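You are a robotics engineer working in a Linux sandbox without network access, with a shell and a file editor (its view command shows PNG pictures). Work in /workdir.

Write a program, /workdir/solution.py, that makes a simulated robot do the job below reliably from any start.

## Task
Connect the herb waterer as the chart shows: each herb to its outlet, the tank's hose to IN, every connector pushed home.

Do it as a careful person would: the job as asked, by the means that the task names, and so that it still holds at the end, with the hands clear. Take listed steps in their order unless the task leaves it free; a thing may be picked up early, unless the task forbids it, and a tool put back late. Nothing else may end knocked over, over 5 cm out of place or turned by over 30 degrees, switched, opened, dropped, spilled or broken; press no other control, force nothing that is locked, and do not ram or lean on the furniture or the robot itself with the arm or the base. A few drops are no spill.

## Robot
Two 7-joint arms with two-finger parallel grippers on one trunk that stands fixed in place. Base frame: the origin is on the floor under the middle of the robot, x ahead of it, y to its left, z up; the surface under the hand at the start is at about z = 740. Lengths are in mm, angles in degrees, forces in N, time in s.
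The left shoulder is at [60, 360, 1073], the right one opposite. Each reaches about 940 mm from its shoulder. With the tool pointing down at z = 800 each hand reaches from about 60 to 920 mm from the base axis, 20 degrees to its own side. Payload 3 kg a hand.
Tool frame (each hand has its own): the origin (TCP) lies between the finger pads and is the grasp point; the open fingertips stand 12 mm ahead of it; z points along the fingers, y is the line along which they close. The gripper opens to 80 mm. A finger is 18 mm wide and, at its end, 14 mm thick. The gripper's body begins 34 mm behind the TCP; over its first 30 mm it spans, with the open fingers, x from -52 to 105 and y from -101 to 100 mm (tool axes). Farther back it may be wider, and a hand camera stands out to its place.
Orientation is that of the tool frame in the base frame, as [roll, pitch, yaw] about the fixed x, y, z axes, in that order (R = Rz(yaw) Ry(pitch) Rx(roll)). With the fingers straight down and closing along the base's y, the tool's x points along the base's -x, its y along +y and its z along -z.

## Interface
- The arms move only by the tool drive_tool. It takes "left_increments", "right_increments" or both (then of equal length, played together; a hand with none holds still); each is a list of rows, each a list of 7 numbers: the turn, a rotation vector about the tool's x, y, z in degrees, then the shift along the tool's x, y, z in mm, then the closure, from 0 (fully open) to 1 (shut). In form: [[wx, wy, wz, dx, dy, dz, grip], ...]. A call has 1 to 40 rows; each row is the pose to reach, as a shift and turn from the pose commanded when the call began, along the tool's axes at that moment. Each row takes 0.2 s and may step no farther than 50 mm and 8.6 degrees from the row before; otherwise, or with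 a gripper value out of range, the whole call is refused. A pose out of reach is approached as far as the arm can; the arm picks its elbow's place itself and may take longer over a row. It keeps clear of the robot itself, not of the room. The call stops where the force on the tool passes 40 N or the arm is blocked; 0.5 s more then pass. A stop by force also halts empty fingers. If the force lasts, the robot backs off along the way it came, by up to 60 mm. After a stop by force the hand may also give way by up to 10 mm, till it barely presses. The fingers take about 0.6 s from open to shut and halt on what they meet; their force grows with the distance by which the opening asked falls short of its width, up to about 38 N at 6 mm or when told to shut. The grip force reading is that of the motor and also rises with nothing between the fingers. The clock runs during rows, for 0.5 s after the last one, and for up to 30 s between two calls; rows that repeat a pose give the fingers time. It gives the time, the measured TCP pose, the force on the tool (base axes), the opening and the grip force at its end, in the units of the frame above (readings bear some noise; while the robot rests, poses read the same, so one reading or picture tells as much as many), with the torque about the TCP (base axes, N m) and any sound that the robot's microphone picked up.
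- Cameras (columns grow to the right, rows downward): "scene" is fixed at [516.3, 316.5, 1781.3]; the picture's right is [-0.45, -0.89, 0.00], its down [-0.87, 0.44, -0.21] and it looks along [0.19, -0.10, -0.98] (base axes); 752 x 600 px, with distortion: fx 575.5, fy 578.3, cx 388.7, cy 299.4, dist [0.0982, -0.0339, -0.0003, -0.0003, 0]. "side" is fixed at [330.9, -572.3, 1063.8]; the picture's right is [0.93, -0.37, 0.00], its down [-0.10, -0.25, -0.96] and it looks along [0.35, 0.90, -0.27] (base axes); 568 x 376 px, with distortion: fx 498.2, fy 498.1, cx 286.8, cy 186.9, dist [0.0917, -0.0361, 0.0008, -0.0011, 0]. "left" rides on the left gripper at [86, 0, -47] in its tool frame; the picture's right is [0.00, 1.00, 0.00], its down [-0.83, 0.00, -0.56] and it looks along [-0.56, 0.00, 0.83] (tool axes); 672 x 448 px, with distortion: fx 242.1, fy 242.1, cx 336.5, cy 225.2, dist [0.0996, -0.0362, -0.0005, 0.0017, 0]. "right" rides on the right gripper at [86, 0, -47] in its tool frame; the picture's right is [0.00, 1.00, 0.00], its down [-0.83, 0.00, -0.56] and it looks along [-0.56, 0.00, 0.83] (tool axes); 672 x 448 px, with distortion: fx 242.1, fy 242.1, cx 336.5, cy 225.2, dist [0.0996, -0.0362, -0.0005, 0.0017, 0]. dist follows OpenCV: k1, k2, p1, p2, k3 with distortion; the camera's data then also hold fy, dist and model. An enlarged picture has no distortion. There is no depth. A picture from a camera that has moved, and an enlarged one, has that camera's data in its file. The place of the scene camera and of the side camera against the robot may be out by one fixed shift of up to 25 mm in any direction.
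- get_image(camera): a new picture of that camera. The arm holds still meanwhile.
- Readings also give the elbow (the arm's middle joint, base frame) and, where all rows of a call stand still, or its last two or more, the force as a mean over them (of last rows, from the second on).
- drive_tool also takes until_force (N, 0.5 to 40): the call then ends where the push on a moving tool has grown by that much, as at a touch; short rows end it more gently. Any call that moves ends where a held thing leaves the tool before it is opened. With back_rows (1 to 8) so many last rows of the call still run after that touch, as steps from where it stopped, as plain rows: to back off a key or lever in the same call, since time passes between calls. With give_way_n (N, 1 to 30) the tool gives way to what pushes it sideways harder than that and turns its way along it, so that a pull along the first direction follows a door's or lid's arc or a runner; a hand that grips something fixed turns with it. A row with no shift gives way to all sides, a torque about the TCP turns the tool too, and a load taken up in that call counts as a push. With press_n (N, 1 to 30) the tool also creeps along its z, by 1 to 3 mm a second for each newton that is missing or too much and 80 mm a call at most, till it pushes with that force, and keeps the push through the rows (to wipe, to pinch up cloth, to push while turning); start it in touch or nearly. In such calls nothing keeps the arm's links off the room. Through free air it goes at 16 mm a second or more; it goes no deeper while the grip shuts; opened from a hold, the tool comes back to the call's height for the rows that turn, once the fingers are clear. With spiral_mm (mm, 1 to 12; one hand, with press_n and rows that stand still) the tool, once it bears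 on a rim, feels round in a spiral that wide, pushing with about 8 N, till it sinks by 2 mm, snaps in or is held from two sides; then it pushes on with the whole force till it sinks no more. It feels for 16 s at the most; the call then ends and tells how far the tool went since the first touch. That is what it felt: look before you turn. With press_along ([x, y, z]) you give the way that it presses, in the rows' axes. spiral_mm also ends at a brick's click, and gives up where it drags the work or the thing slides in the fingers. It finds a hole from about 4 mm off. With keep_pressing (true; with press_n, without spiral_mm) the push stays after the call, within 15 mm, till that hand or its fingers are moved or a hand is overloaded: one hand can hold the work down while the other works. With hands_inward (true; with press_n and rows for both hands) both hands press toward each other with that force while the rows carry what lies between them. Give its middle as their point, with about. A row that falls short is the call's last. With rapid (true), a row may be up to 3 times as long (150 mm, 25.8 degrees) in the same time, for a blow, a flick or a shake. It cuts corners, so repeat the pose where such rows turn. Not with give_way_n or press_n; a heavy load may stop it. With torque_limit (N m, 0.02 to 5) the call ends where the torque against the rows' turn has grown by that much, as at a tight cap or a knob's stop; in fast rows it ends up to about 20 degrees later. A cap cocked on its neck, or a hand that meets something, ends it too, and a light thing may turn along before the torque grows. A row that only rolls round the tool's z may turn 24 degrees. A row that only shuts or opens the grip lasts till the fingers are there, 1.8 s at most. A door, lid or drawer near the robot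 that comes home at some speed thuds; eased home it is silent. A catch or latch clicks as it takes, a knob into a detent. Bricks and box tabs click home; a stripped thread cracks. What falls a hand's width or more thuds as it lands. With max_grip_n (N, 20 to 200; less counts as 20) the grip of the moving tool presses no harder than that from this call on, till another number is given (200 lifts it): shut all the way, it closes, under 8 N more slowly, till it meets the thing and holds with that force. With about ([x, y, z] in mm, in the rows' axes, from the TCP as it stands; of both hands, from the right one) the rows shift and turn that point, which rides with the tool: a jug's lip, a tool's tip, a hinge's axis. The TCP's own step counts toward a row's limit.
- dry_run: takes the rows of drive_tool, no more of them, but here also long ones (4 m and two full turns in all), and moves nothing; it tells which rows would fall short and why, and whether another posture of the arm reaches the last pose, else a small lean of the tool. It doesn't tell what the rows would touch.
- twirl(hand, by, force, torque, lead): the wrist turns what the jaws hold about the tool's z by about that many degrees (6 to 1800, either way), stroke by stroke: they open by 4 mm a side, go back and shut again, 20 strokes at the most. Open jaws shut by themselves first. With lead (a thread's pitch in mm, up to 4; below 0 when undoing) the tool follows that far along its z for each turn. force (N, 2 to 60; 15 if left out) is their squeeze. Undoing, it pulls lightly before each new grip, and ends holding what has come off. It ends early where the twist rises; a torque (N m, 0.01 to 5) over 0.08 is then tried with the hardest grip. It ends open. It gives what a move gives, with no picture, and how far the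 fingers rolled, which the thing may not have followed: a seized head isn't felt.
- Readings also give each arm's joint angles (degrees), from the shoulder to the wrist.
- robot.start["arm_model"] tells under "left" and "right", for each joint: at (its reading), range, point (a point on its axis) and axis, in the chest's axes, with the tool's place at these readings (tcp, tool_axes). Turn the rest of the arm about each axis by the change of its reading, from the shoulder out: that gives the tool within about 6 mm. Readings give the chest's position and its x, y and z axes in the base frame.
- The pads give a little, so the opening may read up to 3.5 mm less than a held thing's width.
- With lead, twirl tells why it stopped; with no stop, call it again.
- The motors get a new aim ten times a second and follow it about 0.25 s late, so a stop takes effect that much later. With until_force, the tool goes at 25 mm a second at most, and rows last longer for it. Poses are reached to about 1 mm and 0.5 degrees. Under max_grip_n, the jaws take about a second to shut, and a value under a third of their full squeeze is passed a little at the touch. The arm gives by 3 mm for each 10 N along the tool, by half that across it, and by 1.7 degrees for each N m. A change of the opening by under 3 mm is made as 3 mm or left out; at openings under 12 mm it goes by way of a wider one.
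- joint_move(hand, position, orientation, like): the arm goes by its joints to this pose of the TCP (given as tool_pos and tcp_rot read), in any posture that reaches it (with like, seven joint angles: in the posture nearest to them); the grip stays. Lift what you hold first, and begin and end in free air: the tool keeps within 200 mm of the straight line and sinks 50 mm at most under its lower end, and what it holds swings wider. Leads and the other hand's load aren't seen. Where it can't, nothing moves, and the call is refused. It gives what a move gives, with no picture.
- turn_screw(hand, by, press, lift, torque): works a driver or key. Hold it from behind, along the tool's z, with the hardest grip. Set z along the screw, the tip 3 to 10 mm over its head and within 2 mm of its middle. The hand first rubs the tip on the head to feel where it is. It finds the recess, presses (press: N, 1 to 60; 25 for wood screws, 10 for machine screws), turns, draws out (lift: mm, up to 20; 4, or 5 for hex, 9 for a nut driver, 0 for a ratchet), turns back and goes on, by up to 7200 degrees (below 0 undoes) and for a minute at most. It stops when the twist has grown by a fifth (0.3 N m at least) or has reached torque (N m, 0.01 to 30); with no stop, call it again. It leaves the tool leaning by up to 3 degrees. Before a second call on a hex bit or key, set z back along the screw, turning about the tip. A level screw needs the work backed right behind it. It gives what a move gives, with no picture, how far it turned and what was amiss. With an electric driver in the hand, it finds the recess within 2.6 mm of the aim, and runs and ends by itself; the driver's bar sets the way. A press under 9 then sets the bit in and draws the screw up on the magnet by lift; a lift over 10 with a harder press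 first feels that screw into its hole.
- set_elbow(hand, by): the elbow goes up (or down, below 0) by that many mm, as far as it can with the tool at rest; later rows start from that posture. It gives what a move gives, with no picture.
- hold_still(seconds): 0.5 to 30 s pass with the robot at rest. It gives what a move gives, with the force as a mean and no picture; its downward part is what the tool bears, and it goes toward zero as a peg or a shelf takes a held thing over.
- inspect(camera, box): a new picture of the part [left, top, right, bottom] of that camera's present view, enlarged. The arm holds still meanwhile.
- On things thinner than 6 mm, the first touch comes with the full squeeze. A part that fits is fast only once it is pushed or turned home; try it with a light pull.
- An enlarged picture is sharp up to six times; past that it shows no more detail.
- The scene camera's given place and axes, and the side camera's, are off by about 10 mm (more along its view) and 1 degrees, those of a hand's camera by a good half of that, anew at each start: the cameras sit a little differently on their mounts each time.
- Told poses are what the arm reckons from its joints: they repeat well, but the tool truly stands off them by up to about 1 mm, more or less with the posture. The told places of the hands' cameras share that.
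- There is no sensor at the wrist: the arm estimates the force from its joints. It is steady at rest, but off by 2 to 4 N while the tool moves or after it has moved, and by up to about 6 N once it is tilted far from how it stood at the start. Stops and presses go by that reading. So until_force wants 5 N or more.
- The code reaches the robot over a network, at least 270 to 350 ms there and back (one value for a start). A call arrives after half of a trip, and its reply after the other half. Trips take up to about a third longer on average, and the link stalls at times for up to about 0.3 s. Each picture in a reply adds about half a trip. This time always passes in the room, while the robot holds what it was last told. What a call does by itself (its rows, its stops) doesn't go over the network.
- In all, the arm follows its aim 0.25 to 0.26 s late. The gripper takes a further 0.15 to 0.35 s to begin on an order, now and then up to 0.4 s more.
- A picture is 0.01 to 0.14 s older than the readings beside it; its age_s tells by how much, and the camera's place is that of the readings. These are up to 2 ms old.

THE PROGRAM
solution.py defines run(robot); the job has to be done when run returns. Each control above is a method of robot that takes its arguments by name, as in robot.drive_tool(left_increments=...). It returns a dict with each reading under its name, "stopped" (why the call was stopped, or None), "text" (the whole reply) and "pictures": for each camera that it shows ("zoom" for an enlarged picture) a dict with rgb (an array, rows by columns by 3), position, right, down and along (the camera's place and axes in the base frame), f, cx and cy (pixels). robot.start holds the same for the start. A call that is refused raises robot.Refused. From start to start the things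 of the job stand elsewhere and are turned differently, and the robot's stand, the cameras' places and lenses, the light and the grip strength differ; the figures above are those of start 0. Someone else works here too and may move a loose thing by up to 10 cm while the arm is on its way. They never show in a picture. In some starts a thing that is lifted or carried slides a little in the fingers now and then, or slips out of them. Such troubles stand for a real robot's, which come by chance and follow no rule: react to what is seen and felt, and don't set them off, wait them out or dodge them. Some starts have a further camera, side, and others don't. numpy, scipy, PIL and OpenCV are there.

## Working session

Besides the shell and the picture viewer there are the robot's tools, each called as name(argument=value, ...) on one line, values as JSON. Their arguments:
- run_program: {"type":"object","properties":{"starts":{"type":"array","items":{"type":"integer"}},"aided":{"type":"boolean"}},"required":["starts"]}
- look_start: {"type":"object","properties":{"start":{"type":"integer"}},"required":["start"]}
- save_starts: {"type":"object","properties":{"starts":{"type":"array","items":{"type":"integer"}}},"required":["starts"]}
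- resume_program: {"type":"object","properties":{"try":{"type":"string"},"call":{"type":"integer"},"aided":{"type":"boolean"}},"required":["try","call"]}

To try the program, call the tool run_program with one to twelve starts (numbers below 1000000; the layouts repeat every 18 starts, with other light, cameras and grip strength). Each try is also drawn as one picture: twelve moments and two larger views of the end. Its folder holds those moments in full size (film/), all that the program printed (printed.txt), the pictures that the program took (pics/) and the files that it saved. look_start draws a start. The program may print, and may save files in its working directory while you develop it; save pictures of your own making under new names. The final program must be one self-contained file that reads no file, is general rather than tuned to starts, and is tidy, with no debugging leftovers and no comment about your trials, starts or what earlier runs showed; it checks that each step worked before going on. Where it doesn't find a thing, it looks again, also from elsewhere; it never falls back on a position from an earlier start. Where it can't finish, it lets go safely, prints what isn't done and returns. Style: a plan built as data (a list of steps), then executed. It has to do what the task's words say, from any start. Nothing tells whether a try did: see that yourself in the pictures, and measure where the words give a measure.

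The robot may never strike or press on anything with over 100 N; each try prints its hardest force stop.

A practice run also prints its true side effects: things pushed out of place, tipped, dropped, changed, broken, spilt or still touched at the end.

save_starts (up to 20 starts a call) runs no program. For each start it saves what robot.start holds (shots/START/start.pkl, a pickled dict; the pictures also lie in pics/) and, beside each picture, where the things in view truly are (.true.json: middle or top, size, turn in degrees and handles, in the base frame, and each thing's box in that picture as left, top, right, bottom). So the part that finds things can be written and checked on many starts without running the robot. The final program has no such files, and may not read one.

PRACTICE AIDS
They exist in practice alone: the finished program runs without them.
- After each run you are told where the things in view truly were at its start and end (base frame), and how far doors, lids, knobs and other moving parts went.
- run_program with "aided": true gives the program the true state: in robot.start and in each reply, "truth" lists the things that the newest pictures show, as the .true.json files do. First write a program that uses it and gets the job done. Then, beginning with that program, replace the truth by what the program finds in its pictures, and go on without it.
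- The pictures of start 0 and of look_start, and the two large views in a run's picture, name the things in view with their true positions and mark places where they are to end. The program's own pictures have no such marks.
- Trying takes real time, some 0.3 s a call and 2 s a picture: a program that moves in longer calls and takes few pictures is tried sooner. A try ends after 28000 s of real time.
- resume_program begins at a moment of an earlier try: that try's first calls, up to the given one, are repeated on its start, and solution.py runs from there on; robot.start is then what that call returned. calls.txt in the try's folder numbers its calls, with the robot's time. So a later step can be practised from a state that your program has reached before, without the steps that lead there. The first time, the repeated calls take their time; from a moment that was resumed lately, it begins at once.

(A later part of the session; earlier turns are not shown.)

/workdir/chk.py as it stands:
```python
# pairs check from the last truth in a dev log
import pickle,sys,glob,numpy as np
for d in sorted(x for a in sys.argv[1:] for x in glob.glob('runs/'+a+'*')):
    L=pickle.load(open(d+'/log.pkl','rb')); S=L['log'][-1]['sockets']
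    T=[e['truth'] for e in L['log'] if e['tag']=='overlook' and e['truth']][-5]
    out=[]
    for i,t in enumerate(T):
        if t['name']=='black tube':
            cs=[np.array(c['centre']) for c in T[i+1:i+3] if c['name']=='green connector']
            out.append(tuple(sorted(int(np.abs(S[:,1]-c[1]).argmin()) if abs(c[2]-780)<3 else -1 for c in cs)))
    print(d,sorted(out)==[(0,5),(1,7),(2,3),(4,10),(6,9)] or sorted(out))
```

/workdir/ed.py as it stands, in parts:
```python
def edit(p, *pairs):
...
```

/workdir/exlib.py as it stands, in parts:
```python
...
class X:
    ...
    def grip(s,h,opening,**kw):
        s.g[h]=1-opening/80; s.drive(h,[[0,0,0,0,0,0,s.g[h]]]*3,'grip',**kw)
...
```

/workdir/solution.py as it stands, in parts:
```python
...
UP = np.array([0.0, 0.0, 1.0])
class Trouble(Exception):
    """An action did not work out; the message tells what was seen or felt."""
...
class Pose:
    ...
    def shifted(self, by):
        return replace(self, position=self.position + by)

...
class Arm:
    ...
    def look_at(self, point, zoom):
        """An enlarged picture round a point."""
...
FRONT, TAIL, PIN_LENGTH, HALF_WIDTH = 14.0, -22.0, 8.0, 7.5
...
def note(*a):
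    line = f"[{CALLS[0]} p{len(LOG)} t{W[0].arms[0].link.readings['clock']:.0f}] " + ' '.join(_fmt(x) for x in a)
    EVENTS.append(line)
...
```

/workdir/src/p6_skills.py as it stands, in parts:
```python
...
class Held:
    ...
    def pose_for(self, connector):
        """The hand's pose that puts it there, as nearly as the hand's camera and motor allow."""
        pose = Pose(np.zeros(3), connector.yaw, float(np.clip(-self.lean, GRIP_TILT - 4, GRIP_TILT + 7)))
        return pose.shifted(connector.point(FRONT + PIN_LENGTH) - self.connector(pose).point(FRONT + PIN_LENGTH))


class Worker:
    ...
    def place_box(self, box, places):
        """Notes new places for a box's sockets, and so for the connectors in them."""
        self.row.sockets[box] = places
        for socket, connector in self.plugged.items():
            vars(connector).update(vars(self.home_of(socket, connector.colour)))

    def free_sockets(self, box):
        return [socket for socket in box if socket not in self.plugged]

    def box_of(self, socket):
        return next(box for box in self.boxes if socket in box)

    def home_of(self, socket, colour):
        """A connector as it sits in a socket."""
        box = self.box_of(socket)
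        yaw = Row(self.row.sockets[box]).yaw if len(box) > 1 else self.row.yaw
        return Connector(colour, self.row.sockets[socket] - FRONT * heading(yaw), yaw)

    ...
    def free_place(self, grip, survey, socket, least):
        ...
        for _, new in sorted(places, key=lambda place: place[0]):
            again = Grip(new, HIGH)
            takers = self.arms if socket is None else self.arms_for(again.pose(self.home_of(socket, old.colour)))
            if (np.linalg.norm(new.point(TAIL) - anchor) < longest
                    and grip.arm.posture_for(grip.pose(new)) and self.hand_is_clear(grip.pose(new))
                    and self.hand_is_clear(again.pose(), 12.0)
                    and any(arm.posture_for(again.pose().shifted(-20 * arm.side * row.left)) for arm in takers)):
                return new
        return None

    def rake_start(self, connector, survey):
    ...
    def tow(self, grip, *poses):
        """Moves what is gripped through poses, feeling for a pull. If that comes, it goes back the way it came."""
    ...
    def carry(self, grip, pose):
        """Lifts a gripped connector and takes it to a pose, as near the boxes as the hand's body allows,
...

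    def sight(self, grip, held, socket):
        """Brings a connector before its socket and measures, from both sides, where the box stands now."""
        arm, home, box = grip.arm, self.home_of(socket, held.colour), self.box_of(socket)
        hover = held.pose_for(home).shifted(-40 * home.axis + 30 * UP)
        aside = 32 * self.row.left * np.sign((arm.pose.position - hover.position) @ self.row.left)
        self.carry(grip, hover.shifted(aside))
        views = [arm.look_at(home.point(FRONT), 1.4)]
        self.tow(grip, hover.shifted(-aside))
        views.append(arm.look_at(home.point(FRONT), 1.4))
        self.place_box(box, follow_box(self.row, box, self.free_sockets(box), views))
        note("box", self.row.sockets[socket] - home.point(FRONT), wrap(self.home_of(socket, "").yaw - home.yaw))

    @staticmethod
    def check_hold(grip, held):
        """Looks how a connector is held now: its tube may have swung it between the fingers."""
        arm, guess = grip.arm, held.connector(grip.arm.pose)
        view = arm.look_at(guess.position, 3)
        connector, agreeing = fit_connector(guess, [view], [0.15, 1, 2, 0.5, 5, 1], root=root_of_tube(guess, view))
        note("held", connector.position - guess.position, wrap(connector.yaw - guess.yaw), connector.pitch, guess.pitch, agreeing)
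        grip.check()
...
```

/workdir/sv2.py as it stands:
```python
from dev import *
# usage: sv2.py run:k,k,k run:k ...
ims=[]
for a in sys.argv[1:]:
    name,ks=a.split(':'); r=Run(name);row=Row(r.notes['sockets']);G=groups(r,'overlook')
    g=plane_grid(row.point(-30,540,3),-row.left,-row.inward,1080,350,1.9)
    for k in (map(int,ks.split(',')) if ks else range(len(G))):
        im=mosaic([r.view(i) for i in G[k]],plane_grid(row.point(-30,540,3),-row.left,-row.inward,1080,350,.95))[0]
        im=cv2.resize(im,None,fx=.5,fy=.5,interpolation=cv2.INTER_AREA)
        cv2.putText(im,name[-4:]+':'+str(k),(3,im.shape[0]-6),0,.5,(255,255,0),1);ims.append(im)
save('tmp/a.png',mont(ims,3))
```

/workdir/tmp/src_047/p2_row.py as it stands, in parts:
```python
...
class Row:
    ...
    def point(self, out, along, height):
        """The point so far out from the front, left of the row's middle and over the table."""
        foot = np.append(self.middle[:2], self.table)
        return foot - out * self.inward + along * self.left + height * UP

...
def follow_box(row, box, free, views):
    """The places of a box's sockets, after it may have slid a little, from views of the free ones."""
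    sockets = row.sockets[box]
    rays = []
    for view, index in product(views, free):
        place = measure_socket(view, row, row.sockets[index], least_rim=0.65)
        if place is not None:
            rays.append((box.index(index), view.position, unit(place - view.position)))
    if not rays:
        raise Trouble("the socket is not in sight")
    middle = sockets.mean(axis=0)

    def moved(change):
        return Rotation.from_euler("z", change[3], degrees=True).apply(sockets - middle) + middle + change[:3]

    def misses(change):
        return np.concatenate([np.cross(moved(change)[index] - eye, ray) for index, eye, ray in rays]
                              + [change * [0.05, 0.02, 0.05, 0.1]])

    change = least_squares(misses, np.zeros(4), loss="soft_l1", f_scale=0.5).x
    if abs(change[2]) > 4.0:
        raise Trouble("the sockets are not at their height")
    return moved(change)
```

```bash
cd /workdir; cat > /tmp/e8.py <<'EOF'
from ed import edit
edit('src/p6_skills.py',
(('    def sight(self, grip, held, socket):','        note("box",'),'''    def sight(self, grip, held, socket):
        """Brings a connector before its socket and measures, from both sides, where the box stands now.
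        While the tube hides the socket, it looks again from farther aside."""
        arm, home, box = grip.arm, self.home_of(socket, held.colour), self.box_of(socket)
        hover = held.pose_for(home).shifted(-40 * home.axis + 30 * UP)
        near_side = self.row.left * np.sign((arm.pose.position - hover.position) @ self.row.left)
        self.carry(grip, hover.shifted(32 * near_side))
        views = [arm.look_at(home.point(FRONT), 1.4)]
        farther = [hover.shifted(aside * near_side + 6 * UP) for aside in (-55, 55, 0)]
        for pose in (hover.shifted(-32 * near_side), *filter(self.hand_is_clear, farther)):
            self.tow(grip, pose)
            views.append(arm.look_at(home.point(FRONT), 1.4))
            places = follow_box(self.row, box, self.free_sockets(box), views)
            if places is not None:
                break
        else:
            raise Trouble("the socket is not in sight")
        self.place_box(box, places)
'''))
edit('src/p2_row.py',
('''    """The places of a box's sockets, after it may have slid a little, from views of the free ones."""
''','''    """The places of a box's sockets, after it may have slid a little, from views of the free ones;
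    None if these are not in plain sight."""
'''),
('''        raise Trouble("the socket is not in sight")
''','''        return None
'''),
('''    if abs(change[2]) > 4.0:
        raise Trouble("the sockets are not at their height")
    return moved(change)
''','''    return moved(change) if abs(change[2]) < 4.0 else None
'''))
EOF
PYTHONPATH=. python /tmp/e8.py; sh build.sh; grep -n "follow_box(" solution.py; grep -B5 -A3 "bad grip" runs/047_start2{58,62}/events.txt | grep -v ORDER | cut -c14-190; rm -rf tmp/src_048; cp -r src tmp/src_048
```

```text
514:def follow_box(row, box, free, views):
1583:            places = follow_box(self.row, box, self.free_sockets(box), views)
t258/events.txt-[481 p185 t948] MOVE pot 4 to outlet 4 6 [138.3 268.9   7.5] 91 90 [90] 1 279.00
t258/events.txt-[486 p187 t959] close [140.9 268.7   7.5] 90.89 -0.24 0.67 0.56
t258/events.txt-[490 p187 t967] gripped left [140.3 261.1  21.5] [91.2 28.  -0.2] F[ 0.3 -0.3  2.8] o14.2
t258/events.txt-[491 p187 t970] carry 135.00 0
t258/events.txt-[492 p187 t971] tow left [138.5 245.2  79.4] [91.2 28.1 -0.2] F[-0.1  0.4 -0.1] o0.0 stopped in row 2 (left hand): the held thing left the tool; 
t258/events.txt:[492 p187 t971] PRINT pot 4 to outlet 4 (from the left): the left hand's opening of 0.0 mm shows a bad grip
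t258/events.txt-[501 p192 t980] MOVE pot 4 to outlet 4 6 [206.4 267.1   7.5] 116 90 [90] 1 279.00
t258/events.txt-[506 p194 t991] close [209.3 266.3   7.3] 116.59 -1.58 0.92 0.86
t258/events.txt-[510 p194 t998] gripped left [205.5 257.7  15.9] [116.5  27.8   0. ] F[-0.4  0.6  1. ] o14.2

t262/events.txt-[186 p78 t367] miss True [-0.2 -0.   0.5]
t262/events.txt-[190 p79 t373] gap 0.11 [-0.1 -0.2  0. ]
t262/events.txt-[196 p84 t378] MOVE pot 1 to outlet 3 5 [ 139.  -147.2    7.6] 281 54 [54, 90, 54, 90] 8 280.00
t262/events.txt-[201 p86 t392] close [ 138.5 -146.9    9.8] 283.39 2.23 0.66 0.56
t262/events.txt-[205 p86 t400] gripped left [ 140.7 -139.6   22. ] [-76.5  27.6  -0.1] F[1.2 0.7 1.4] o3.5
t262/events.txt:[205 p86 t400] PRINT pot 1 to outlet 3 (from the left): the left hand's opening of 3.5 mm shows a bad grip
t262/events.txt-[214 p91 t410] MOVE pot 1 to outlet 3 5 [ 174.7 -164.4    7.6] 268 29 [29, 90, 29, 89] 8 280.00
t262/events.txt-[219 p93 t426] close [ 175.  -164.6    9.2] 266.06 1.28 0.77 0.73
t262/events.txt-[223 p93 t434] gripped left [ 174.6 -157.2   22.2] [-94.   27.7  -0.3] F[0.4 1.1 1.8] o13.8
```

run_program(starts=[265,266,267,268,269,270,277,278,279,281,286,287], aided=true)

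```text
start 265: the program ran to its end; ended at 973 s after 495 calls; force stops 0; side effects: none; picture: runs/048_start265/film.png
truly, at the start (base frame, mm): black tube middle [433.0, 231.0, 743.0]; green connector middle [439.0, 528.0, 748.0], turned 167.0 degrees; green connector middle [426.0, -66.0, 748.0], turned 174.0 degrees; black tube middle [499.0, 333.0, 743.0]; green connector middle [514.0, 629.0, 748.0], turned 165.0 degrees; green connector middle [483.0, 36.0, 748.0], turned 173.0 degrees; black tube middle [511.0, 215.0, 743.0]; green connector middle [530.0, 512.0, 748.0], turned 165.0 degrees; green connector middle [493.0, -81.0, 748.0], turned 172.0 degrees; black tube middle [590.0, 349.0, 743.0]; green connector middle [624.0, 645.0, 748.0], turned 160.0 degrees; green connector middle [557.0, 54.0, 748.0], turned 176.0 degrees; black tube middle [578.0, 260.0, 744.0]; green connector middle [567.0, 556.0, 748.0], turned 171.0 degrees; green connector middle [595.0, -36.0, 748.0], turned 173.0 degrees; blue hose middle [627.0, -44.0, 745.0]
truly, at the end (base frame, mm): black tube middle [518.0, 112.0, 758.0]; green connector middle [667.0, 185.0, 780.0], turned 14.0 degrees; green connector middle [668.0, 15.0, 780.0], turned 138.0 degrees; black tube middle [545.0, 295.0, 758.0]; green connector middle [668.0, 485.0, 780.0], turned 30.0 degrees; green connector middle [668.0, 146.0, 780.0], turned -121.0 degrees; black tube middle [532.0, 286.0, 759.0]; green connector middle [668.0, 385.0, 780.0], turned -19.0 degrees; green connector middle [667.0, 298.0, 780.0], turned 168.0 degrees; black tube middle [540.0, 402.0, 756.0]; green connector middle [668.0, 585.0, 780.0], turned -16.0 degrees; green connector middle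 [667.0, 223.0, 780.0], turned -172.0 degrees; black tube middle [538.0, 95.0, 756.0]; green connector middle [667.0, 260.0, 780.0], turned 9.0 degrees; green connector middle [668.0, -85.0, 780.0], turned 128.0 degrees; blue hose middle [589.0, -58.0, 752.0]
All connectors are home.

start 266: the program ran to its end; ended at 1122 s after 555 calls; force stops 1, the hardest at 40 N; side effects: none; picture: runs/048_start266/film.png
truly, at the start (base frame, mm): black tube middle [350.0, 31.0, 743.0]; green connector middle [356.0, 328.0, 748.0], turned 166.0 degrees; green connector middle [343.0, -266.0, 748.0], turned 174.0 degrees; black tube middle [379.0, 205.0, 743.0]; green connector middle [364.0, 501.0, 748.0], turned 170.0 degrees; green connector middle [394.0, -92.0, 748.0], turned 178.0 degrees; black tube middle [409.0, -56.0, 743.0]; green connector middle [417.0, 241.0, 748.0], turned 165.0 degrees; green connector middle [402.0, -352.0, 748.0], turned 174.0 degrees; black tube middle [479.0, 136.0, 744.0]; green connector middle [484.0, 421.0, 748.0], turned -168.0 degrees; green connector middle [424.0, -153.0, 748.0], turned 106.0 degrees; black tube middle [458.0, 111.0, 743.0]; green connector middle [424.0, 404.0, 748.0], turned 178.0 degrees; green connector middle [502.0, -179.0, 748.0], turned 174.0 degrees; blue hose middle [512.0, -186.0, 745.0]
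truly, at the end (base frame, mm): black tube middle [433.0, -1.0, 760.0]; green connector middle [568.0, 36.0, 780.0], turned 60.0 degrees; green connector middle [567.0, -135.0, 780.0], turned 164.0 degrees; black tube middle [442.0, 240.0, 758.0]; green connector middle [568.0, 435.0, 780.0], turned 12.0 degrees; green connector middle [568.0, 74.0, 780.0], turned -117.0 degrees; black tube middle [415.0, 195.0, 759.0]; green connector middle [568.0, 235.0, 780.0], turned 25.0 degrees; green connector middle [568.0, 150.0, 780.0], turned 156.0 degrees; black tube middle [440.0, 175.0, 756.0]; green connector middle [568.0, 335.0, 780.0], turned 2.0 degrees; green connector middle [568.0, -2.0, 780.0], turned -154.0 degrees; black tube middle [439.0, -56.0, 756.0]; green connector middle [568.0, 112.0, 780.0], turned -73.0 degrees; green connector middle [567.0, -235.0, 780.0], turned -142.0 degrees; blue hose middle [476.0, -198.0, 752.0]
All connectors are home.

start 267: the program ran to its end; ended at 1015 s after 514 calls; force stops 1, the hardest at 40 N; side effects: none; picture: runs/048_start267/film.png
truly, at the start (base frame, mm): black tube middle [554.0, 135.0, 743.0]; green connector middle [544.0, 432.0, 748.0], turned 160.0 degrees; green connector middle [566.0, -162.0, 748.0], turned -180.0 degrees; black tube middle [581.0, 227.0, 743.0]; green connector middle [583.0, 523.0, 748.0], turned 156.0 degrees; green connector middle [597.0, -69.0, 748.0], turned -179.0 degrees; black tube middle [604.0, 165.0, 743.0]; green connector middle [599.0, 462.0, 748.0], turned 152.0 degrees; green connector middle [608.0, -131.0, 748.0], turned 137.0 degrees; black tube middle [700.0, 231.0, 743.0]; green connector middle [734.0, 526.0, 748.0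], turned 161.0 degrees; green connector middle [666.0, -63.0, 748.0], turned 169.0 degrees; black tube middle [664.0, 170.0, 743.0]; green connector middle [686.0, 466.0, 748.0], turned 164.0 degrees; green connector middle [642.0, -126.0, 748.0], turned 171.0 degrees; blue hose middle [710.0, -101.0, 745.0]
truly, at the end (base frame, mm): black tube middle [616.0, 300.0, 758.0]; green connector middle [768.0, 346.0, 780.0], turned 31.0 degrees; green connector middle [768.0, 250.0, 780.0], turned -149.0 degrees; black tube middle [637.0, 266.0, 757.0]; green connector middle [768.0, 446.0, 780.0], turned -5.0 degrees; green connector middle [768.0, 98.0, 780.0], turned -174.0 degrees; black tube middle [617.0, 44.0, 758.0]; green connector middle [768.0, 136.0, 780.0], turned -52.0 degrees; green connector middle [768.0, -36.0, 780.0], turned 127.0 degrees; black tube middle [644.0, 360.0, 755.0]; green connector middle [768.0, 546.0, 780.0], turned 4.0 degrees; green connector middle [768.0, 174.0, 780.0], turned 170.0 degrees; black tube middle [638.0, 42.0, 756.0]; green connector middle [768.0, 212.0, 780.0], turned -18.0 degrees; green connector middle [768.0, -135.0, 780.0], turned -180.0 degrees; blue hose middle [689.0, -111.0, 753.0]
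All connectors are home.

start 268: the program ran to its end; ended at 1150 s after 560 calls; force stops 0; side effects: none; picture: runs/048_start268/film.png
truly, at the start (base frame, mm): black tube middle [351.0, 29.0, 743.0]; green connector middle [346.0, 326.0, 748.0], turned 168.0 degrees; green connector middle [357.0, -268.0, 748.0], turned 176.0 degrees; black tube middle [395.0, 201.0, 743.0]; green connector middle [405.0, 498.0, 748.0], turned 164.0 degrees; green connector middle [384.0, -95.0, 748.0], turned 173.0 degrees; black tube middle [425.0, 6.0, 743.0]; green connector middle [425.0, 303.0, 748.0], turned 166.0 degrees; green connector middle [424.0, -290.0, 748.0], turned 175.0 degrees; black tube middle [555.0, 228.0, 743.0]; green connector middle [552.0, 524.0, 748.0], turned 155.0 degrees; green connector middle [567.0, -69.0, 748.0], turned 167.0 degrees; black tube middle [524.0, 124.0, 743.0]; green connector middle [504.0, 421.0, 748.0], turned 162.0 degrees; green connector middle [546.0, -172.0, 748.0], turned -180.0 degrees; blue hose middle [495.0, -194.0, 745.0]
truly, at the end (base frame, mm): black tube middle [418.0, 169.0, 760.0]; green connector middle [568.0, 235.0, 780.0], turned -89.0 degrees; green connector middle [568.0, 149.0, 780.0], turned -92.0 degrees; black tube middle [435.0, 163.0, 757.0]; green connector middle [568.0, 335.0, 780.0], turned -8.0 degrees; green connector middle [568.0, -3.0, 780.0], turned 172.0 degrees; black tube middle [431.0, -5.0, 759.0]; green connector middle [568.0, 35.0, 780.0], turned 74.0 degrees; green connector middle [568.0, -135.0, 780.0], turned 164.0 degrees; black tube middle [441.0, 257.0, 756.0]; green connector middle [568.0, 435.0, 780.0], turned 1.0 degrees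; green connector middle [568.0, 73.0, 780.0], turned -105.0 degrees; black tube middle [439.0, -62.0, 753.0]; green connector middle [568.0, 111.0, 780.0], turned 50.0 degrees; green connector middle [568.0, -235.0, 780.0], turned -179.0 degrees; blue hose middle [483.0, -209.0, 756.0]
All connectors are home.

start 269: the program ran to its end; ended at 1130 s after 573 calls; force stops 3, the hardest at 40 N; side effects: none; picture: runs/048_start269/film.png
truly, at the start (base frame, mm): black tube middle [443.0, 161.0, 743.0]; green connector middle [434.0, 457.0, 748.0], turned 157.0 degrees; green connector middle [452.0, -136.0, 748.0], turned 173.0 degrees; black tube middle [471.0, 234.0, 743.0]; green connector middle [457.0, 530.0, 748.0], turned 168.0 degrees; green connector middle [485.0, -62.0, 748.0], turned 177.0 degrees; black tube middle [539.0, 130.0, 744.0]; green connector middle [504.0, 424.0, 748.0], turned -33.0 degrees; green connector middle [556.0, -166.0, 748.0], turned 164.0 degrees; black tube middle [546.0, 317.0, 747.0]; green connector middle [529.0, 608.0, 749.0], turned -5.0 degrees; green connector middle [661.0, 63.0, 748.0], turned -134.0 degrees; black tube middle [546.0, 213.0, 745.0]; green connector middle [584.0, 498.0, 748.0], turned 45.0 degrees; green connector middle [388.0, -11.0, 746.0], turned 160.0 degrees; blue hose middle [626.0, -91.0, 745.0]
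truly, at the end (base frame, mm): black tube middle [517.0, 43.0, 758.0]; green connector middle [668.0, 135.0, 780.0], turned 13.0 degrees; green connector middle [668.0, -36.0, 780.0], turned 180.0 degrees; black tube middle [515.0, 291.0, 758.0]; green connector middle [668.0, 346.0, 780.0], turned 43.0 degrees; green connector middle [668.0, 248.0, 780.0], turned 110.0 degrees; black tube middle [539.0, 43.0, 756.0]; green connector middle [668.0, 211.0, 780.0], turned -78.0 degrees; green connector middle [668.0, -135.0, 780.0], turned -177.0 degrees; black tube middle [545.0, 357.0, 761.0]; green connector middle [668.0, 545.0, 779.0], turned 150.0 degrees; green connector middle [668.0, 173.0, 779.0], turned -2.0 degrees; black tube middle [537.0, 275.0, 756.0]; green connector middle [668.0, 446.0, 780.0], turned -89.0 degrees; green connector middle [668.0, 97.0, 780.0], turned -91.0 degrees; blue hose middle [592.0, -107.0, 753.0]
All connectors are home.

start 270: the program ran to its end; ended at 1106 s after 562 calls; force stops 0; side effects: none; picture: runs/048_start270/film.png
truly, at the start (base frame, mm): black tube middle [531.0, 295.0, 743.0]; green connector middle [526.0, 592.0, 748.0], turned 169.0 degrees; green connector middle [536.0, -2.0, 748.0], turned 177.0 degrees; black tube middle [590.0, 303.0, 745.0]; green connector middle [615.0, 595.0, 748.0], turned -1.0 degrees; green connector middle [576.0, 9.0, 748.0], turned -158.0 degrees; black tube middle [601.0, 196.0, 743.0]; green connector middle [662.0, 485.0, 748.0], turned 122.0 degrees; green connector middle [571.0, -98.0, 748.0], turned 154.0 degrees; black tube middle [641.0, 144.0, 743.0]; green connector middle [668.0, 439.0, 748.0], turned 160.0 degrees;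 green connector middle [614.0, -152.0, 748.0], turned 170.0 degrees; black tube middle [673.0, 249.0, 743.0]; green connector middle [707.0, 544.0, 748.0], turned 153.0 degrees; green connector middle [642.0, -46.0, 748.0], turned 163.0 degrees; blue hose middle [717.0, -43.0, 745.0]
truly, at the end (base frame, mm): black tube middle [618.0, 109.0, 757.0]; green connector middle [768.0, 186.0, 780.0], turned -37.0 degrees; green connector middle [768.0, 14.0, 780.0], turned 152.0 degrees; black tube middle [643.0, 298.0, 757.0]; green connector middle [767.0, 485.0, 780.0], turned 23.0 degrees; green connector middle [768.0, 148.0, 780.0], turned 111.0 degrees; black tube middle [628.0, 293.0, 759.0]; green connector middle [767.0, 385.0, 780.0], turned -17.0 degrees; green connector middle [768.0, 300.0, 780.0], turned -164.0 degrees; black tube middle [638.0, 87.0, 755.0]; green connector middle [768.0, 262.0, 780.0], turned -19.0 degrees; green connector middle [768.0, -85.0, 780.0], turned -171.0 degrees; black tube middle [639.0, 405.0, 757.0]; green connector middle [768.0, 585.0, 780.0], turned 17.0 degrees; green connector middle [768.0, 224.0, 780.0], turned 165.0 degrees; blue hose middle [686.0, -56.0, 753.0]
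All connectors are home.

start 277: the program ran to its end; ended at 1276 s after 649 calls; force stops 3, the hardest at 40 N; side effects: none; picture: runs/048_start277/film.png
truly, at the start (base frame, mm): black tube middle [439.0, -22.0, 743.0]; green connector middle [450.0, 274.0, 748.0], turned 166.0 degrees; green connector middle [428.0, -319.0, 748.0], turned 173.0 degrees; black tube middle [489.0, 147.0, 743.0]; green connector middle [484.0, 444.0, 748.0], turned 168.0 degrees; green connector middle [494.0, -150.0, 748.0], turned 176.0 degrees; black tube middle [592.0, -32.0, 744.0]; green connector middle [660.0, 255.0, 748.0], turned -107.0 degrees; green connector middle [556.0, -326.0, 748.0], turned 161.0 degrees; black tube middle [593.0, 125.0, 743.0]; green connector middle [636.0, 419.0, 748.0], turned 133.0 degrees; green connector middle [552.0, -169.0, 748.0], turned 92.0 degrees; black tube middle [599.0, 59.0, 745.0]; green connector middle [647.0, 351.0, 748.0], turned 143.0 degrees; green connector middle [507.0, -219.0, 749.0], turned -120.0 degrees; blue hose middle [612.0, -189.0, 745.0]
truly, at the end (base frame, mm): black tube middle [550.0, 119.0, 763.0]; green connector middle [668.0, 234.0, 780.0], turned 46.0 degrees; green connector middle [668.0, 149.0, 780.0], turned 131.0 degrees; black tube middle [543.0, 238.0, 758.0]; green connector middle [668.0, 434.0, 780.0], turned 2.0 degrees; green connector middle [668.0, 73.0, 780.0], turned -149.0 degrees; black tube middle [539.0, -61.0, 755.0]; green connector middle [668.0, 111.0, 779.0], turned -88.0 degrees; green connector middle [668.0, -235.0, 780.0], turned -143.0 degrees; black tube middle [547.0, 8.0, 759.0]; green connector middle [668.0, 35.0, 780.0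], turned 120.0 degrees; green connector middle [668.0, -135.0, 780.0], turned 165.0 degrees; black tube middle [554.0, 130.0, 760.0]; green connector middle [668.0, 334.0, 780.0], turned -46.0 degrees; green connector middle [668.0, -3.0, 780.0], turned -99.0 degrees; blue hose middle [584.0, -204.0, 752.0]
All connectors are home.

start 278: the program ran to its end; ended at 1088 s after 554 calls; force stops 1, the hardest at 40 N; side effects: none; picture: runs/048_start278/film.png
truly, at the start (base frame, mm): black tube middle [554.0, 169.0, 743.0]; green connector middle [531.0, 464.0, 748.0], turned 171.0 degrees; green connector middle [578.0, -127.0, 748.0], turned 180.0 degrees; black tube middle [617.0, 350.0, 743.0]; green connector middle [642.0, 645.0, 748.0], turned 160.0 degrees; green connector middle [589.0, 54.0, 748.0], turned 167.0 degrees; black tube middle [624.0, 204.0, 744.0]; green connector middle [604.0, 499.0, 748.0], turned -78.0 degrees; green connector middle [628.0, -93.0, 748.0], turned 172.0 degrees; black tube middle [648.0, 266.0, 743.0]; green connector middle [651.0, 563.0, 748.0], turned 166.0 degrees; green connector middle [645.0, -31.0, 748.0], turned 175.0 degrees; black tube middle [700.0, 204.0, 743.0]; green connector middle [707.0, 501.0, 748.0], turned 168.0 degrees; green connector middle [693.0, -92.0, 748.0], turned 174.0 degrees; blue hose middle [716.0, -49.0, 745.0]
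truly, at the end (base frame, mm): black tube middle [669.0, 258.0, 766.0]; green connector middle [768.0, 399.0, 780.0], turned -78.0 degrees; green connector middle [768.0, 299.0, 780.0], turned -132.0 degrees; black tube middle [655.0, 384.0, 765.0]; green connector middle [768.0, 599.0, 780.0], turned 5.0 degrees; green connector middle [768.0, 224.0, 780.0], turned 145.0 degrees; black tube middle [638.0, 320.0, 756.0]; green connector middle [768.0, 499.0, 780.0], turned -66.0 degrees; green connector middle [768.0, 148.0, 780.0], turned -150.0 degrees; black tube middle [627.0, 131.0, 757.0]; green connector middle [768.0, 186.0, 780.0], turned -54.0 degrees; green connector middle [768.0, 15.0, 780.0], turned 174.0 degrees; black tube middle [637.0, 88.0, 756.0]; green connector middle [768.0, 262.0, 780.0], turned -48.0 degrees; green connector middle [767.0, -85.0, 779.0], turned 155.0 degrees; blue hose middle [692.0, -61.0, 752.0]
pot 2 to outlet 5 (from the left): the left hand's opening of 0.0 mm shows a bad grip
All connectors are home.

start 279: the program ran to its end; ended at 1202 s after 596 calls; force stops 0; side effects: none; picture: runs/048_start279/film.png
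truly, at the start (base frame, mm): black tube middle [335.0, -6.0, 743.0]; green connector middle [339.0, 291.0, 748.0], turned 167.0 degrees; green connector middle [331.0, -303.0, 748.0], turned 175.0 degrees; black tube middle [437.0, 196.0, 743.0]; green connector middle [492.0, 485.0, 748.0], turned 176.0 degrees; green connector middle [379.0, -94.0, 748.0], turned 165.0 degrees; black tube middle [430.0, -27.0, 744.0]; green connector middle [408.0, 266.0, 748.0], turned -76.0 degrees; green connector middle [429.0, -324.0, 748.0], turned 172.0 degrees; black tube middle [465.0, 98.0, 744.0]; green connector middle [439.0, 390.0, 748.0], turned -73.0 degrees; green connector middle [464.0, -198.0, 748.0], turned -180.0 degrees; black tube middle [489.0, 26.0, 743.0]; green connector middle [492.0, 323.0, 748.0], turned 166.0 degrees; green connector middle [486.0, -270.0, 748.0], turned 175.0 degrees; blue hose middle [518.0, -244.0, 745.0]
truly, at the end (base frame, mm): black tube middle [415.0, 143.0, 758.0]; green connector middle [568.0, 194.0, 780.0], turned 76.0 degrees; green connector middle [568.0, 100.0, 780.0], turned 146.0 degrees; black tube middle [418.0, -106.0, 757.0]; green connector middle [568.0, -14.0, 780.0], turned -52.0 degrees; green connector middle [568.0, -186.0, 780.0], turned 178.0 degrees; black tube middle [442.0, 132.0, 756.0]; green connector middle [568.0, 295.0, 780.0], turned 28.0 degrees; green connector middle [568.0, -52.0, 780.0], turned 178.0 degrees; black tube middle [444.0, 197.0, 756.0]; green connector middle [568.0, 394.0, 780.0], turned 1.0 degrees; green connector middle [568.0, 24.0, 780.0], turned 170.0 degrees; black tube middle [437.0, -109.0, 757.0]; green connector middle [568.0, 62.0, 780.0], turned -66.0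 degrees; green connector middle [568.0, -285.0, 780.0], turned -164.0 degrees; blue hose middle [489.0, -257.0, 752.0]
pot 3 to outlet 1 (from the left): the connector has slipped in the fingers
All connectors are home.

start 281: the program ran to its end; ended at 1530 s after 750 calls; force stops 11, the hardest at 40 N; side effects: none; picture: runs/048_start281/film.png
truly, at the start (base frame, mm): black tube middle [564.0, 50.0, 743.0]; green connector middle [547.0, 347.0, 748.0], turned 166.0 degrees; green connector middle [582.0, -245.0, 748.0], turned 179.0 degrees; black tube middle [572.0, 176.0, 744.0]; green connector middle [573.0, 473.0, 748.0], turned 163.0 degrees; green connector middle [562.0, -120.0, 748.0], turned -96.0 degrees; black tube middle [608.0, -26.0, 744.0]; green connector middle [639.0, 269.0, 748.0], turned -66.0 degrees; green connector middle [588.0, -322.0, 748.0], turned 172.0 degrees; black tube middle [620.0, 160.0, 743.0]; green connector middle [612.0, 451.0, 748.0], turned 144.0 degrees; green connector middle [642.0, -129.0, 748.0], turned 159.0 degrees; black tube middle [695.0, 71.0, 743.0]; green connector middle [703.0, 367.0, 748.0], turned 166.0 degrees; green connector middle [686.0, -226.0, 748.0], turned 174.0 degrees; blue hose middle [699.0, -182.0, 745.0]
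truly, at the end (base frame, mm): black tube middle [630.0, 153.0, 761.0]; green connector middle [768.0, 246.0, 780.0], turned 12.0 degrees; green connector middle [768.0, 149.0, 780.0], turned 126.0 degrees; black tube middle [637.0, 165.0, 759.0]; green connector middle [768.0, 346.0, 780.0], turned -22.0 degrees; green connector middle [768.0, -3.0, 780.0], turned -121.0 degrees; black tube middle [635.0, -64.0, 761.0]; green connector middle [768.0, 111.0, 780.0], turned -90.0 degrees; green connector middle [767.0, -235.0, 780.0], turned -90.0 degrees; black tube middle [643.0, 260.0, 755.0]; green connector middle [768.0, 446.0, 780.0], turned 16.0 degrees; green connector middle [768.0, 73.0, 780.0], turned 169.0 degrees; black tube middle [633.0, -54.0, 761.0]; green connector middle [768.0, 35.0, 780.0], turned 90.0 degrees; green connector middle [768.0, -135.0, 780.0], turned 90.0 degrees; blue hose middle [674.0, -186.0, 753.0]
pot 5 to outlet 2 (from the left): the right hand was stopped: stopped in row 3 (right hand): the force on the tool passed its limit at 40 N (the readings are from after the stop); the commanded pose is now the measured one
pot 1 to outlet 3 (from the left): the fingers came down on something
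pot 5 to outlet 2 (from the left): the right hand was stopped: stopped in row 4 (right hand): the force on the tool passed its limit at 40 N (the readings are from after the stop); the commanded pose is now the measured one
pot 5 to outlet 2 (from the left): the fingers came down on something
pot 5 to outlet 2 (from the left): there is no room to take the connector
pot 4 to outlet 4 (from the left): the connector stays 1.3 mm short of home
All connectors are home.

start 286: the program ran to its end; ended at 1224 s after 581 calls; force stops 2, the hardest at 40 N; side effects: none; picture: runs/048_start286/film.png
truly, at the start (base frame, mm): black tube middle [351.0, 29.0, 743.0]; green connector middle [346.0, 326.0, 748.0], turned 168.0 degrees; green connector middle [357.0, -268.0, 748.0], turned 177.0 degrees; black tube middle [395.0, 201.0, 743.0]; green connector middle [405.0, 498.0, 748.0], turned 164.0 degrees; green connector middle [384.0, -95.0, 748.0], turned 173.0 degrees; black tube middle [425.0, 7.0, 743.0]; green connector middle [425.0, 303.0, 748.0], turned 166.0 degrees; green connector middle [424.0, -290.0, 748.0], turned 175.0 degrees; black tube middle [555.0, 228.0, 743.0]; green connector middle [552.0, 525.0, 748.0], turned 155.0 degrees; green connector middle [567.0, -68.0, 748.0], turned 167.0 degrees; black tube middle [524.0, 124.0, 743.0]; green connector middle [504.0, 421.0, 748.0], turned 162.0 degrees; green connector middle [546.0, -172.0, 748.0], turned -180.0 degrees; blue hose middle [495.0, -194.0, 745.0]
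truly, at the end (base frame, mm): black tube middle [415.0, 179.0, 758.0]; green connector middle [568.0, 235.0, 780.0], turned -100.0 degrees; green connector middle [568.0, 150.0, 780.0], turned 175.0 degrees; black tube middle [435.0, 163.0, 757.0]; green connector middle [568.0, 335.0, 780.0], turned -17.0 degrees; green connector middle [568.0, -2.0, 780.0], turned 157.0 degrees; black tube middle [417.0, -54.0, 758.0]; green connector middle [568.0, 36.0, 780.0], turned -70.0 degrees; green connector middle [567.0, -137.0, 780.0], turned 158.0 degrees; black tube middle [440.0, 254.0, 756.0]; green connector middle [568.0, 435.0, 780.0], turned -21.0 degrees; green connector middle [567.0, 74.0, 779.0], turned -94.0 degrees; black tube middle [438.0, -60.0, 754.0]; green connector middle [568.0, 112.0, 780.0], turned -4.0 degrees; green connector middle [568.0, -236.0, 779.0], turned 133.0 degrees; blue hose middle [480.0, -208.0, 756.0]
pot 5 to outlet 2 (from the left): the connector has slipped in the fingers
All connectors are home.

start 287: the program ran to its end; ended at 1173 s after 602 calls; force stops 3, the hardest at 40 N; side effects: none; picture: runs/048_start287/film.png
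truly, at the start (base frame, mm): black tube middle [443.0, 161.0, 743.0]; green connector middle [434.0, 458.0, 748.0], turned 157.0 degrees; green connector middle [452.0, -136.0, 748.0], turned 173.0 degrees; black tube middle [471.0, 234.0, 743.0]; green connector middle [457.0, 531.0, 748.0], turned 168.0 degrees; green connector middle [485.0, -62.0, 748.0], turned 177.0 degrees; black tube middle [539.0, 130.0, 744.0]; green connector middle [504.0, 424.0, 748.0], turned -33.0 degrees; green connector middle [556.0, -166.0, 748.0], turned 164.0 degrees; black tube middle [546.0, 317.0, 747.0]; green connector middle [529.0, 609.0, 749.0], turned -5.0 degrees; green connector middle [661.0, 63.0, 748.0], turned -134.0 degrees; black tube middle [546.0, 213.0, 745.0]; green connector middle [584.0, 498.0, 748.0], turned 45.0 degrees; green connector middle [388.0, -11.0, 746.0], turned 160.0 degrees; blue hose middle [626.0, -91.0, 745.0]
truly, at the end (base frame, mm): black tube middle [519.0, 63.0, 757.0]; green connector middle [668.0, 136.0, 780.0], turned -32.0 degrees; green connector middle [668.0, -35.0, 780.0], turned -171.0 degrees; black tube middle [516.0, 306.0, 758.0]; green connector middle [668.0, 347.0, 780.0], turned 66.0 degrees; green connector middle [668.0, 250.0, 780.0], turned -91.0 degrees; black tube middle [538.0, 45.0, 756.0]; green connector middle [668.0, 212.0, 780.0], turned -12.0 degrees; green connector middle [668.0, -135.0, 780.0], turned 132.0 degrees; black tube middle [545.0, 359.0, 761.0]; green connector middle [668.0, 547.0, 780.0], turned -172.0 degrees; green connector middle [668.0, 174.0, 779.0], turned -6.0 degrees; black tube middle [538.0, 273.0, 755.0]; green connector middle [668.0, 447.0, 780.0], turned -24.0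 degrees; green connector middle [668.0, 98.0, 780.0], turned -158.0 degrees; blue hose middle [593.0, -106.0, 753.0]
All connectors are home.
```

```bash
cd /workdir; python chk.py 048 | awk '{print $2}' | sort | uniq -c; grep -v ORDER runs/048_start281/events.txt | head -48 | cut -c1-170; grep "passed its limit" runs/048_start281/trace.txt | cut -c1-130; python sv2.py 048_start281:0,1,2,3,4,5,6,7,8,9,10,11
```

```text
     12 True
[61 p31 t104] tank 33.00 right [  73.8 -448.8   45.6] [-0.3 39.   0.2] F[0.3 1.3 0.7] o0.3
[69 p36 t112] push back [0, 1, 2] 1 [31.5 23.  14.7] 4.84
[74 p36 t136] push 33.00 [] [-16.6  -1.2   2.8] -0.20 [-1.5 -0.7  1.4] [ 0.   0.  -0.3]
[75 p36 t141] push 33.00 [] [-5.3  1.1  2.1] -0.50 [-0.6  1.3  0.2] [-0.1  0.1 -0.2]
[76 p36 t147] push 33.00 [] [ 0.9 -0.  -0.1] -1.60 [-4.9  1.8  0.6] [ 0.   0.1 -0.2]
[84 p41 t153] moved [0, 1, 2] [33.4 24.7 16.   6.5  6.2  5.8]
[84 p41 t153] MOVE pot 5 to outlet 2 10 [  92.7 -315.4    7.6] 264 90 [75, 90, 90, 90, 75] 11 280.00
[84 p41 t153] rake [  76.8 -311.4   19.5] right
[97 p46 t185] MOVE pot 5 to outlet 2 10 [ 141.4 -307.3    7.5] 251 90 [90, 90, 90, 90, 90] 11 280.00
[102 p48 t200] close [ 141.4 -308.6    8.4] 250.63 -0.67 0.93 0.85
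[106 p48 t208] gripped right [ 139.3 -302.    21.1] [-109.1   28.     0. ] F[ 1.1  0.2 -0.9] o13.8
[107 p48 t212] carry 135.00 0
[112 p50 t222] box [-0.2 -0.1  0.7] -0.11
[113 p51 t222] held [ 0.  -0.  -0.4] -0.03 0.61 0.33 0.83
[115 p51 t226] PRINT pot 5 to outlet 2 (from the left): the right hand was stopped: stopped in row 3 (right hand): the force on the tool passed its limit at 40 N (the rea
[126 p56 t241] MOVE the tank's hose t 8 [ 52.8 -43.1   7.5] 80 None [44, 44, 73, 84, 87] 11 280.00
[126 p56 t241] rake [ 38.  -47.   19.5] left
[139 p61 t275] MOVE pot 1 to outlet 3 0 [ 82.5 173.8   7.5] 73 54 [54, 81, 54, 90, 90] 11 279.00
[139 p61 t275] rake [ 84.4 134.1  15.8] left
[151 p66 t304] MOVE pot 1 to outlet 3 0 [164.4 180.7   7.5] 93 14 [14, 90, 76, 14, 88] 11 279.00
[151 p66 t304] relay 0 left 15.70 9.00 0.00 True [ 234.3 -145.3   14.4] [125.  110.    7.5] 92.51
[156 p66 t323] PRINT pot 1 to outlet 3 (from the left): the fingers came down on something
[165 p71 t333] MOVE pot 1 to outlet 3 0 [164.7 179.4   7.5] 93 14 [87, 73, 14, 14, 90] 11 279.00
[165 p71 t333] relay 0 right 15.70 9.00 0.00 True [ 237.9 -172.5   14.4] [125.  110.    7.5] 92.59
[172 p71 t356] gripped right [ 238.3 -173.3   15. ] [85.2 12.2 -0.2] F[2.  0.3 0.2] o3.9
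[184 p76 t374] MOVE pot 1 to outlet 3 0 [170.1 365.7   7.5] 80 58 [58, 72, 65, 58, 70] 11 280.00
[190 p78 t393] close [170.1 365.7   7.3] 79.95 0.99 0.93 0.83
[194 p78 t401] gripped left [171.9 357.   15.4] [79.6 28.  -0.1] F[-1.  -0.4  0. ] o14.1
[195 p78 t405] carry 135.00 0
[200 p80 t416] box [0.6 0.  0. ] -0.52
[201 p81 t416] held [0.  0.1 0.2] 0.03 -0.03 -0.31 0.68
[204 p81 t427] push 30.00 ['heard: snap'] [ 0.6 -0.1  0.2] -0.53 [-3.2  1.6  0.2] [-0.2 -0.3 -0.2]
[204 p81 t427] miss True [ 0.6 -0.1 -0. ]
[208 p82 t432] gap -0.24 [-0.3  0.   0. ]
[214 p87 t436] MOVE pot 1 to outlet 3 5 [ 144.  -139.6    7.6] 278 77 [77, 83, 89, 77, 77] 10 279.00
[219 p89 t451] close [ 144.4 -139.6    8.4] 277.25 -0.51 0.93 0.82
[223 p89 t459] gripped left [ 145.2 -131.9   20.9] [-83.   28.2   0.4] F[0.  0.5 0.5] o13.9
[224 p89 t462] carry 135.00 0
[229 p91 t474] box [ 0.6  0.  -0. ] -0.07
[230 p92 t474] held [ 0.   0.3 -0.3] 0.43 0.40 -0.21 0.80
[234 p92 t489] push 30.00 [] [ 8.4 -0.5 -1.3] -1.20 [-1.   1.7  2.1] [-0.3  0.1 -0.3]
[235 p93 t489] held [-0.6 -0.4 -1.1] -0.06 11.04 -1.20 0.52
[235 p93 t489] miss False [ 7.1 -0.9  1.7]
[239 p94 t495] gap 4.66 [ 0.8 -0.5  0. ]
[242 p94 t502] regrip left [ 26.8 -16.2  45.8] [-0.2 31.  -0. ] F[-0.6 -0.4  2.2] o14.2
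[244 p94 t509] push 33.00 ['heard: snap'] [ 0.3 -0.8 -0. ] -0.50 [-4.3  0.6  2. ] [-0.1 -0.1 -0.3]
[248 p95 t515] gap 0.04 [ 1.4 -1.   0. ]
[254 p100 t518] MOVE the tank's hose t 8 [137.5 -47.6   7.5] 102 None [90, 90, 90, 90] 9 279.00
61 t104.3 play<glide<push_tank_back<look_round<connect right [706.6, -361.1, 785.7] [179.8, 39.0, 179.6] F[0.3, 1.3, 0.7] o0.3 J[-
74 t136.5 shift<push<shove<push_box_back<look_round left [749.6, 338.7, 787.0] [179.9, 32.8, -179.7] F[-1.5, -0.7, 1.4] o9.8 J[4.5
75 t141.1 shift<push<shove<push_box_back<look_round left [760.9, 341.0, 786.3] [179.7, 32.5, -179.1] F[-0.6, 1.3, 0.2] o0.0 J[7.0,
76 t146.7 shift<push<shove<push_box_back<look_round left [767.1, 339.9, 784.1] [179.8, 31.4, -179.2] F[-4.9, 1.8, 0.6] o0.0 J[8.2,
114 t224.8 play<glide<plug<advance<connect right [732.6, -247.2, 819.2] [-179.6, 28.8, 179.2] F[2.1, 0.7, 0.0] o13.8 J[21.3, 39.6,
115 t226.2 play<glide<move<settle<plug right [739.9, -236.3, 810.5] [-179.0, 29.0, 179.5] F[1.1, 1.3, 0.8] o13.8 J[23.6, 42.0, -13
302 t623.4 play<glide<plug<advance<connect right [738.5, -234.6, 813.5] [-179.9, 27.1, 179.4] F[-0.9, 0.7, 0.3] o14.1 J[17.1, 40.5
303 t624.9 play<glide<move<settle<plug right [742.0, -232.5, 800.6] [-179.6, 27.3, 179.1] F[1.1, -0.9, -1.0] o14.1 J[18.4, 42.8, -
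431 t881.3 play<glide<plug<advance<connect right [741.1, -235.4, 807.7] [-179.2, 25.9, 179.2] F[0.6, 1.1, 2.2] o13.8 J[11.3, 41.3,
433 t884.3 play<settle<plug<advance<connect right [746.1, -234.4, 795.6] [-179.3, 26.3, 179.0] F[0.3, 0.4, -0.2] o13.8 J[12.2, 43.
448 t920.1 shift<push<plug<advance<connect right [761.8, -235.5, 793.7] [-179.3, 24.0, 179.5] F[-5.8, -1.4, 0.3] o13.8 J[7.4, 45.5
```

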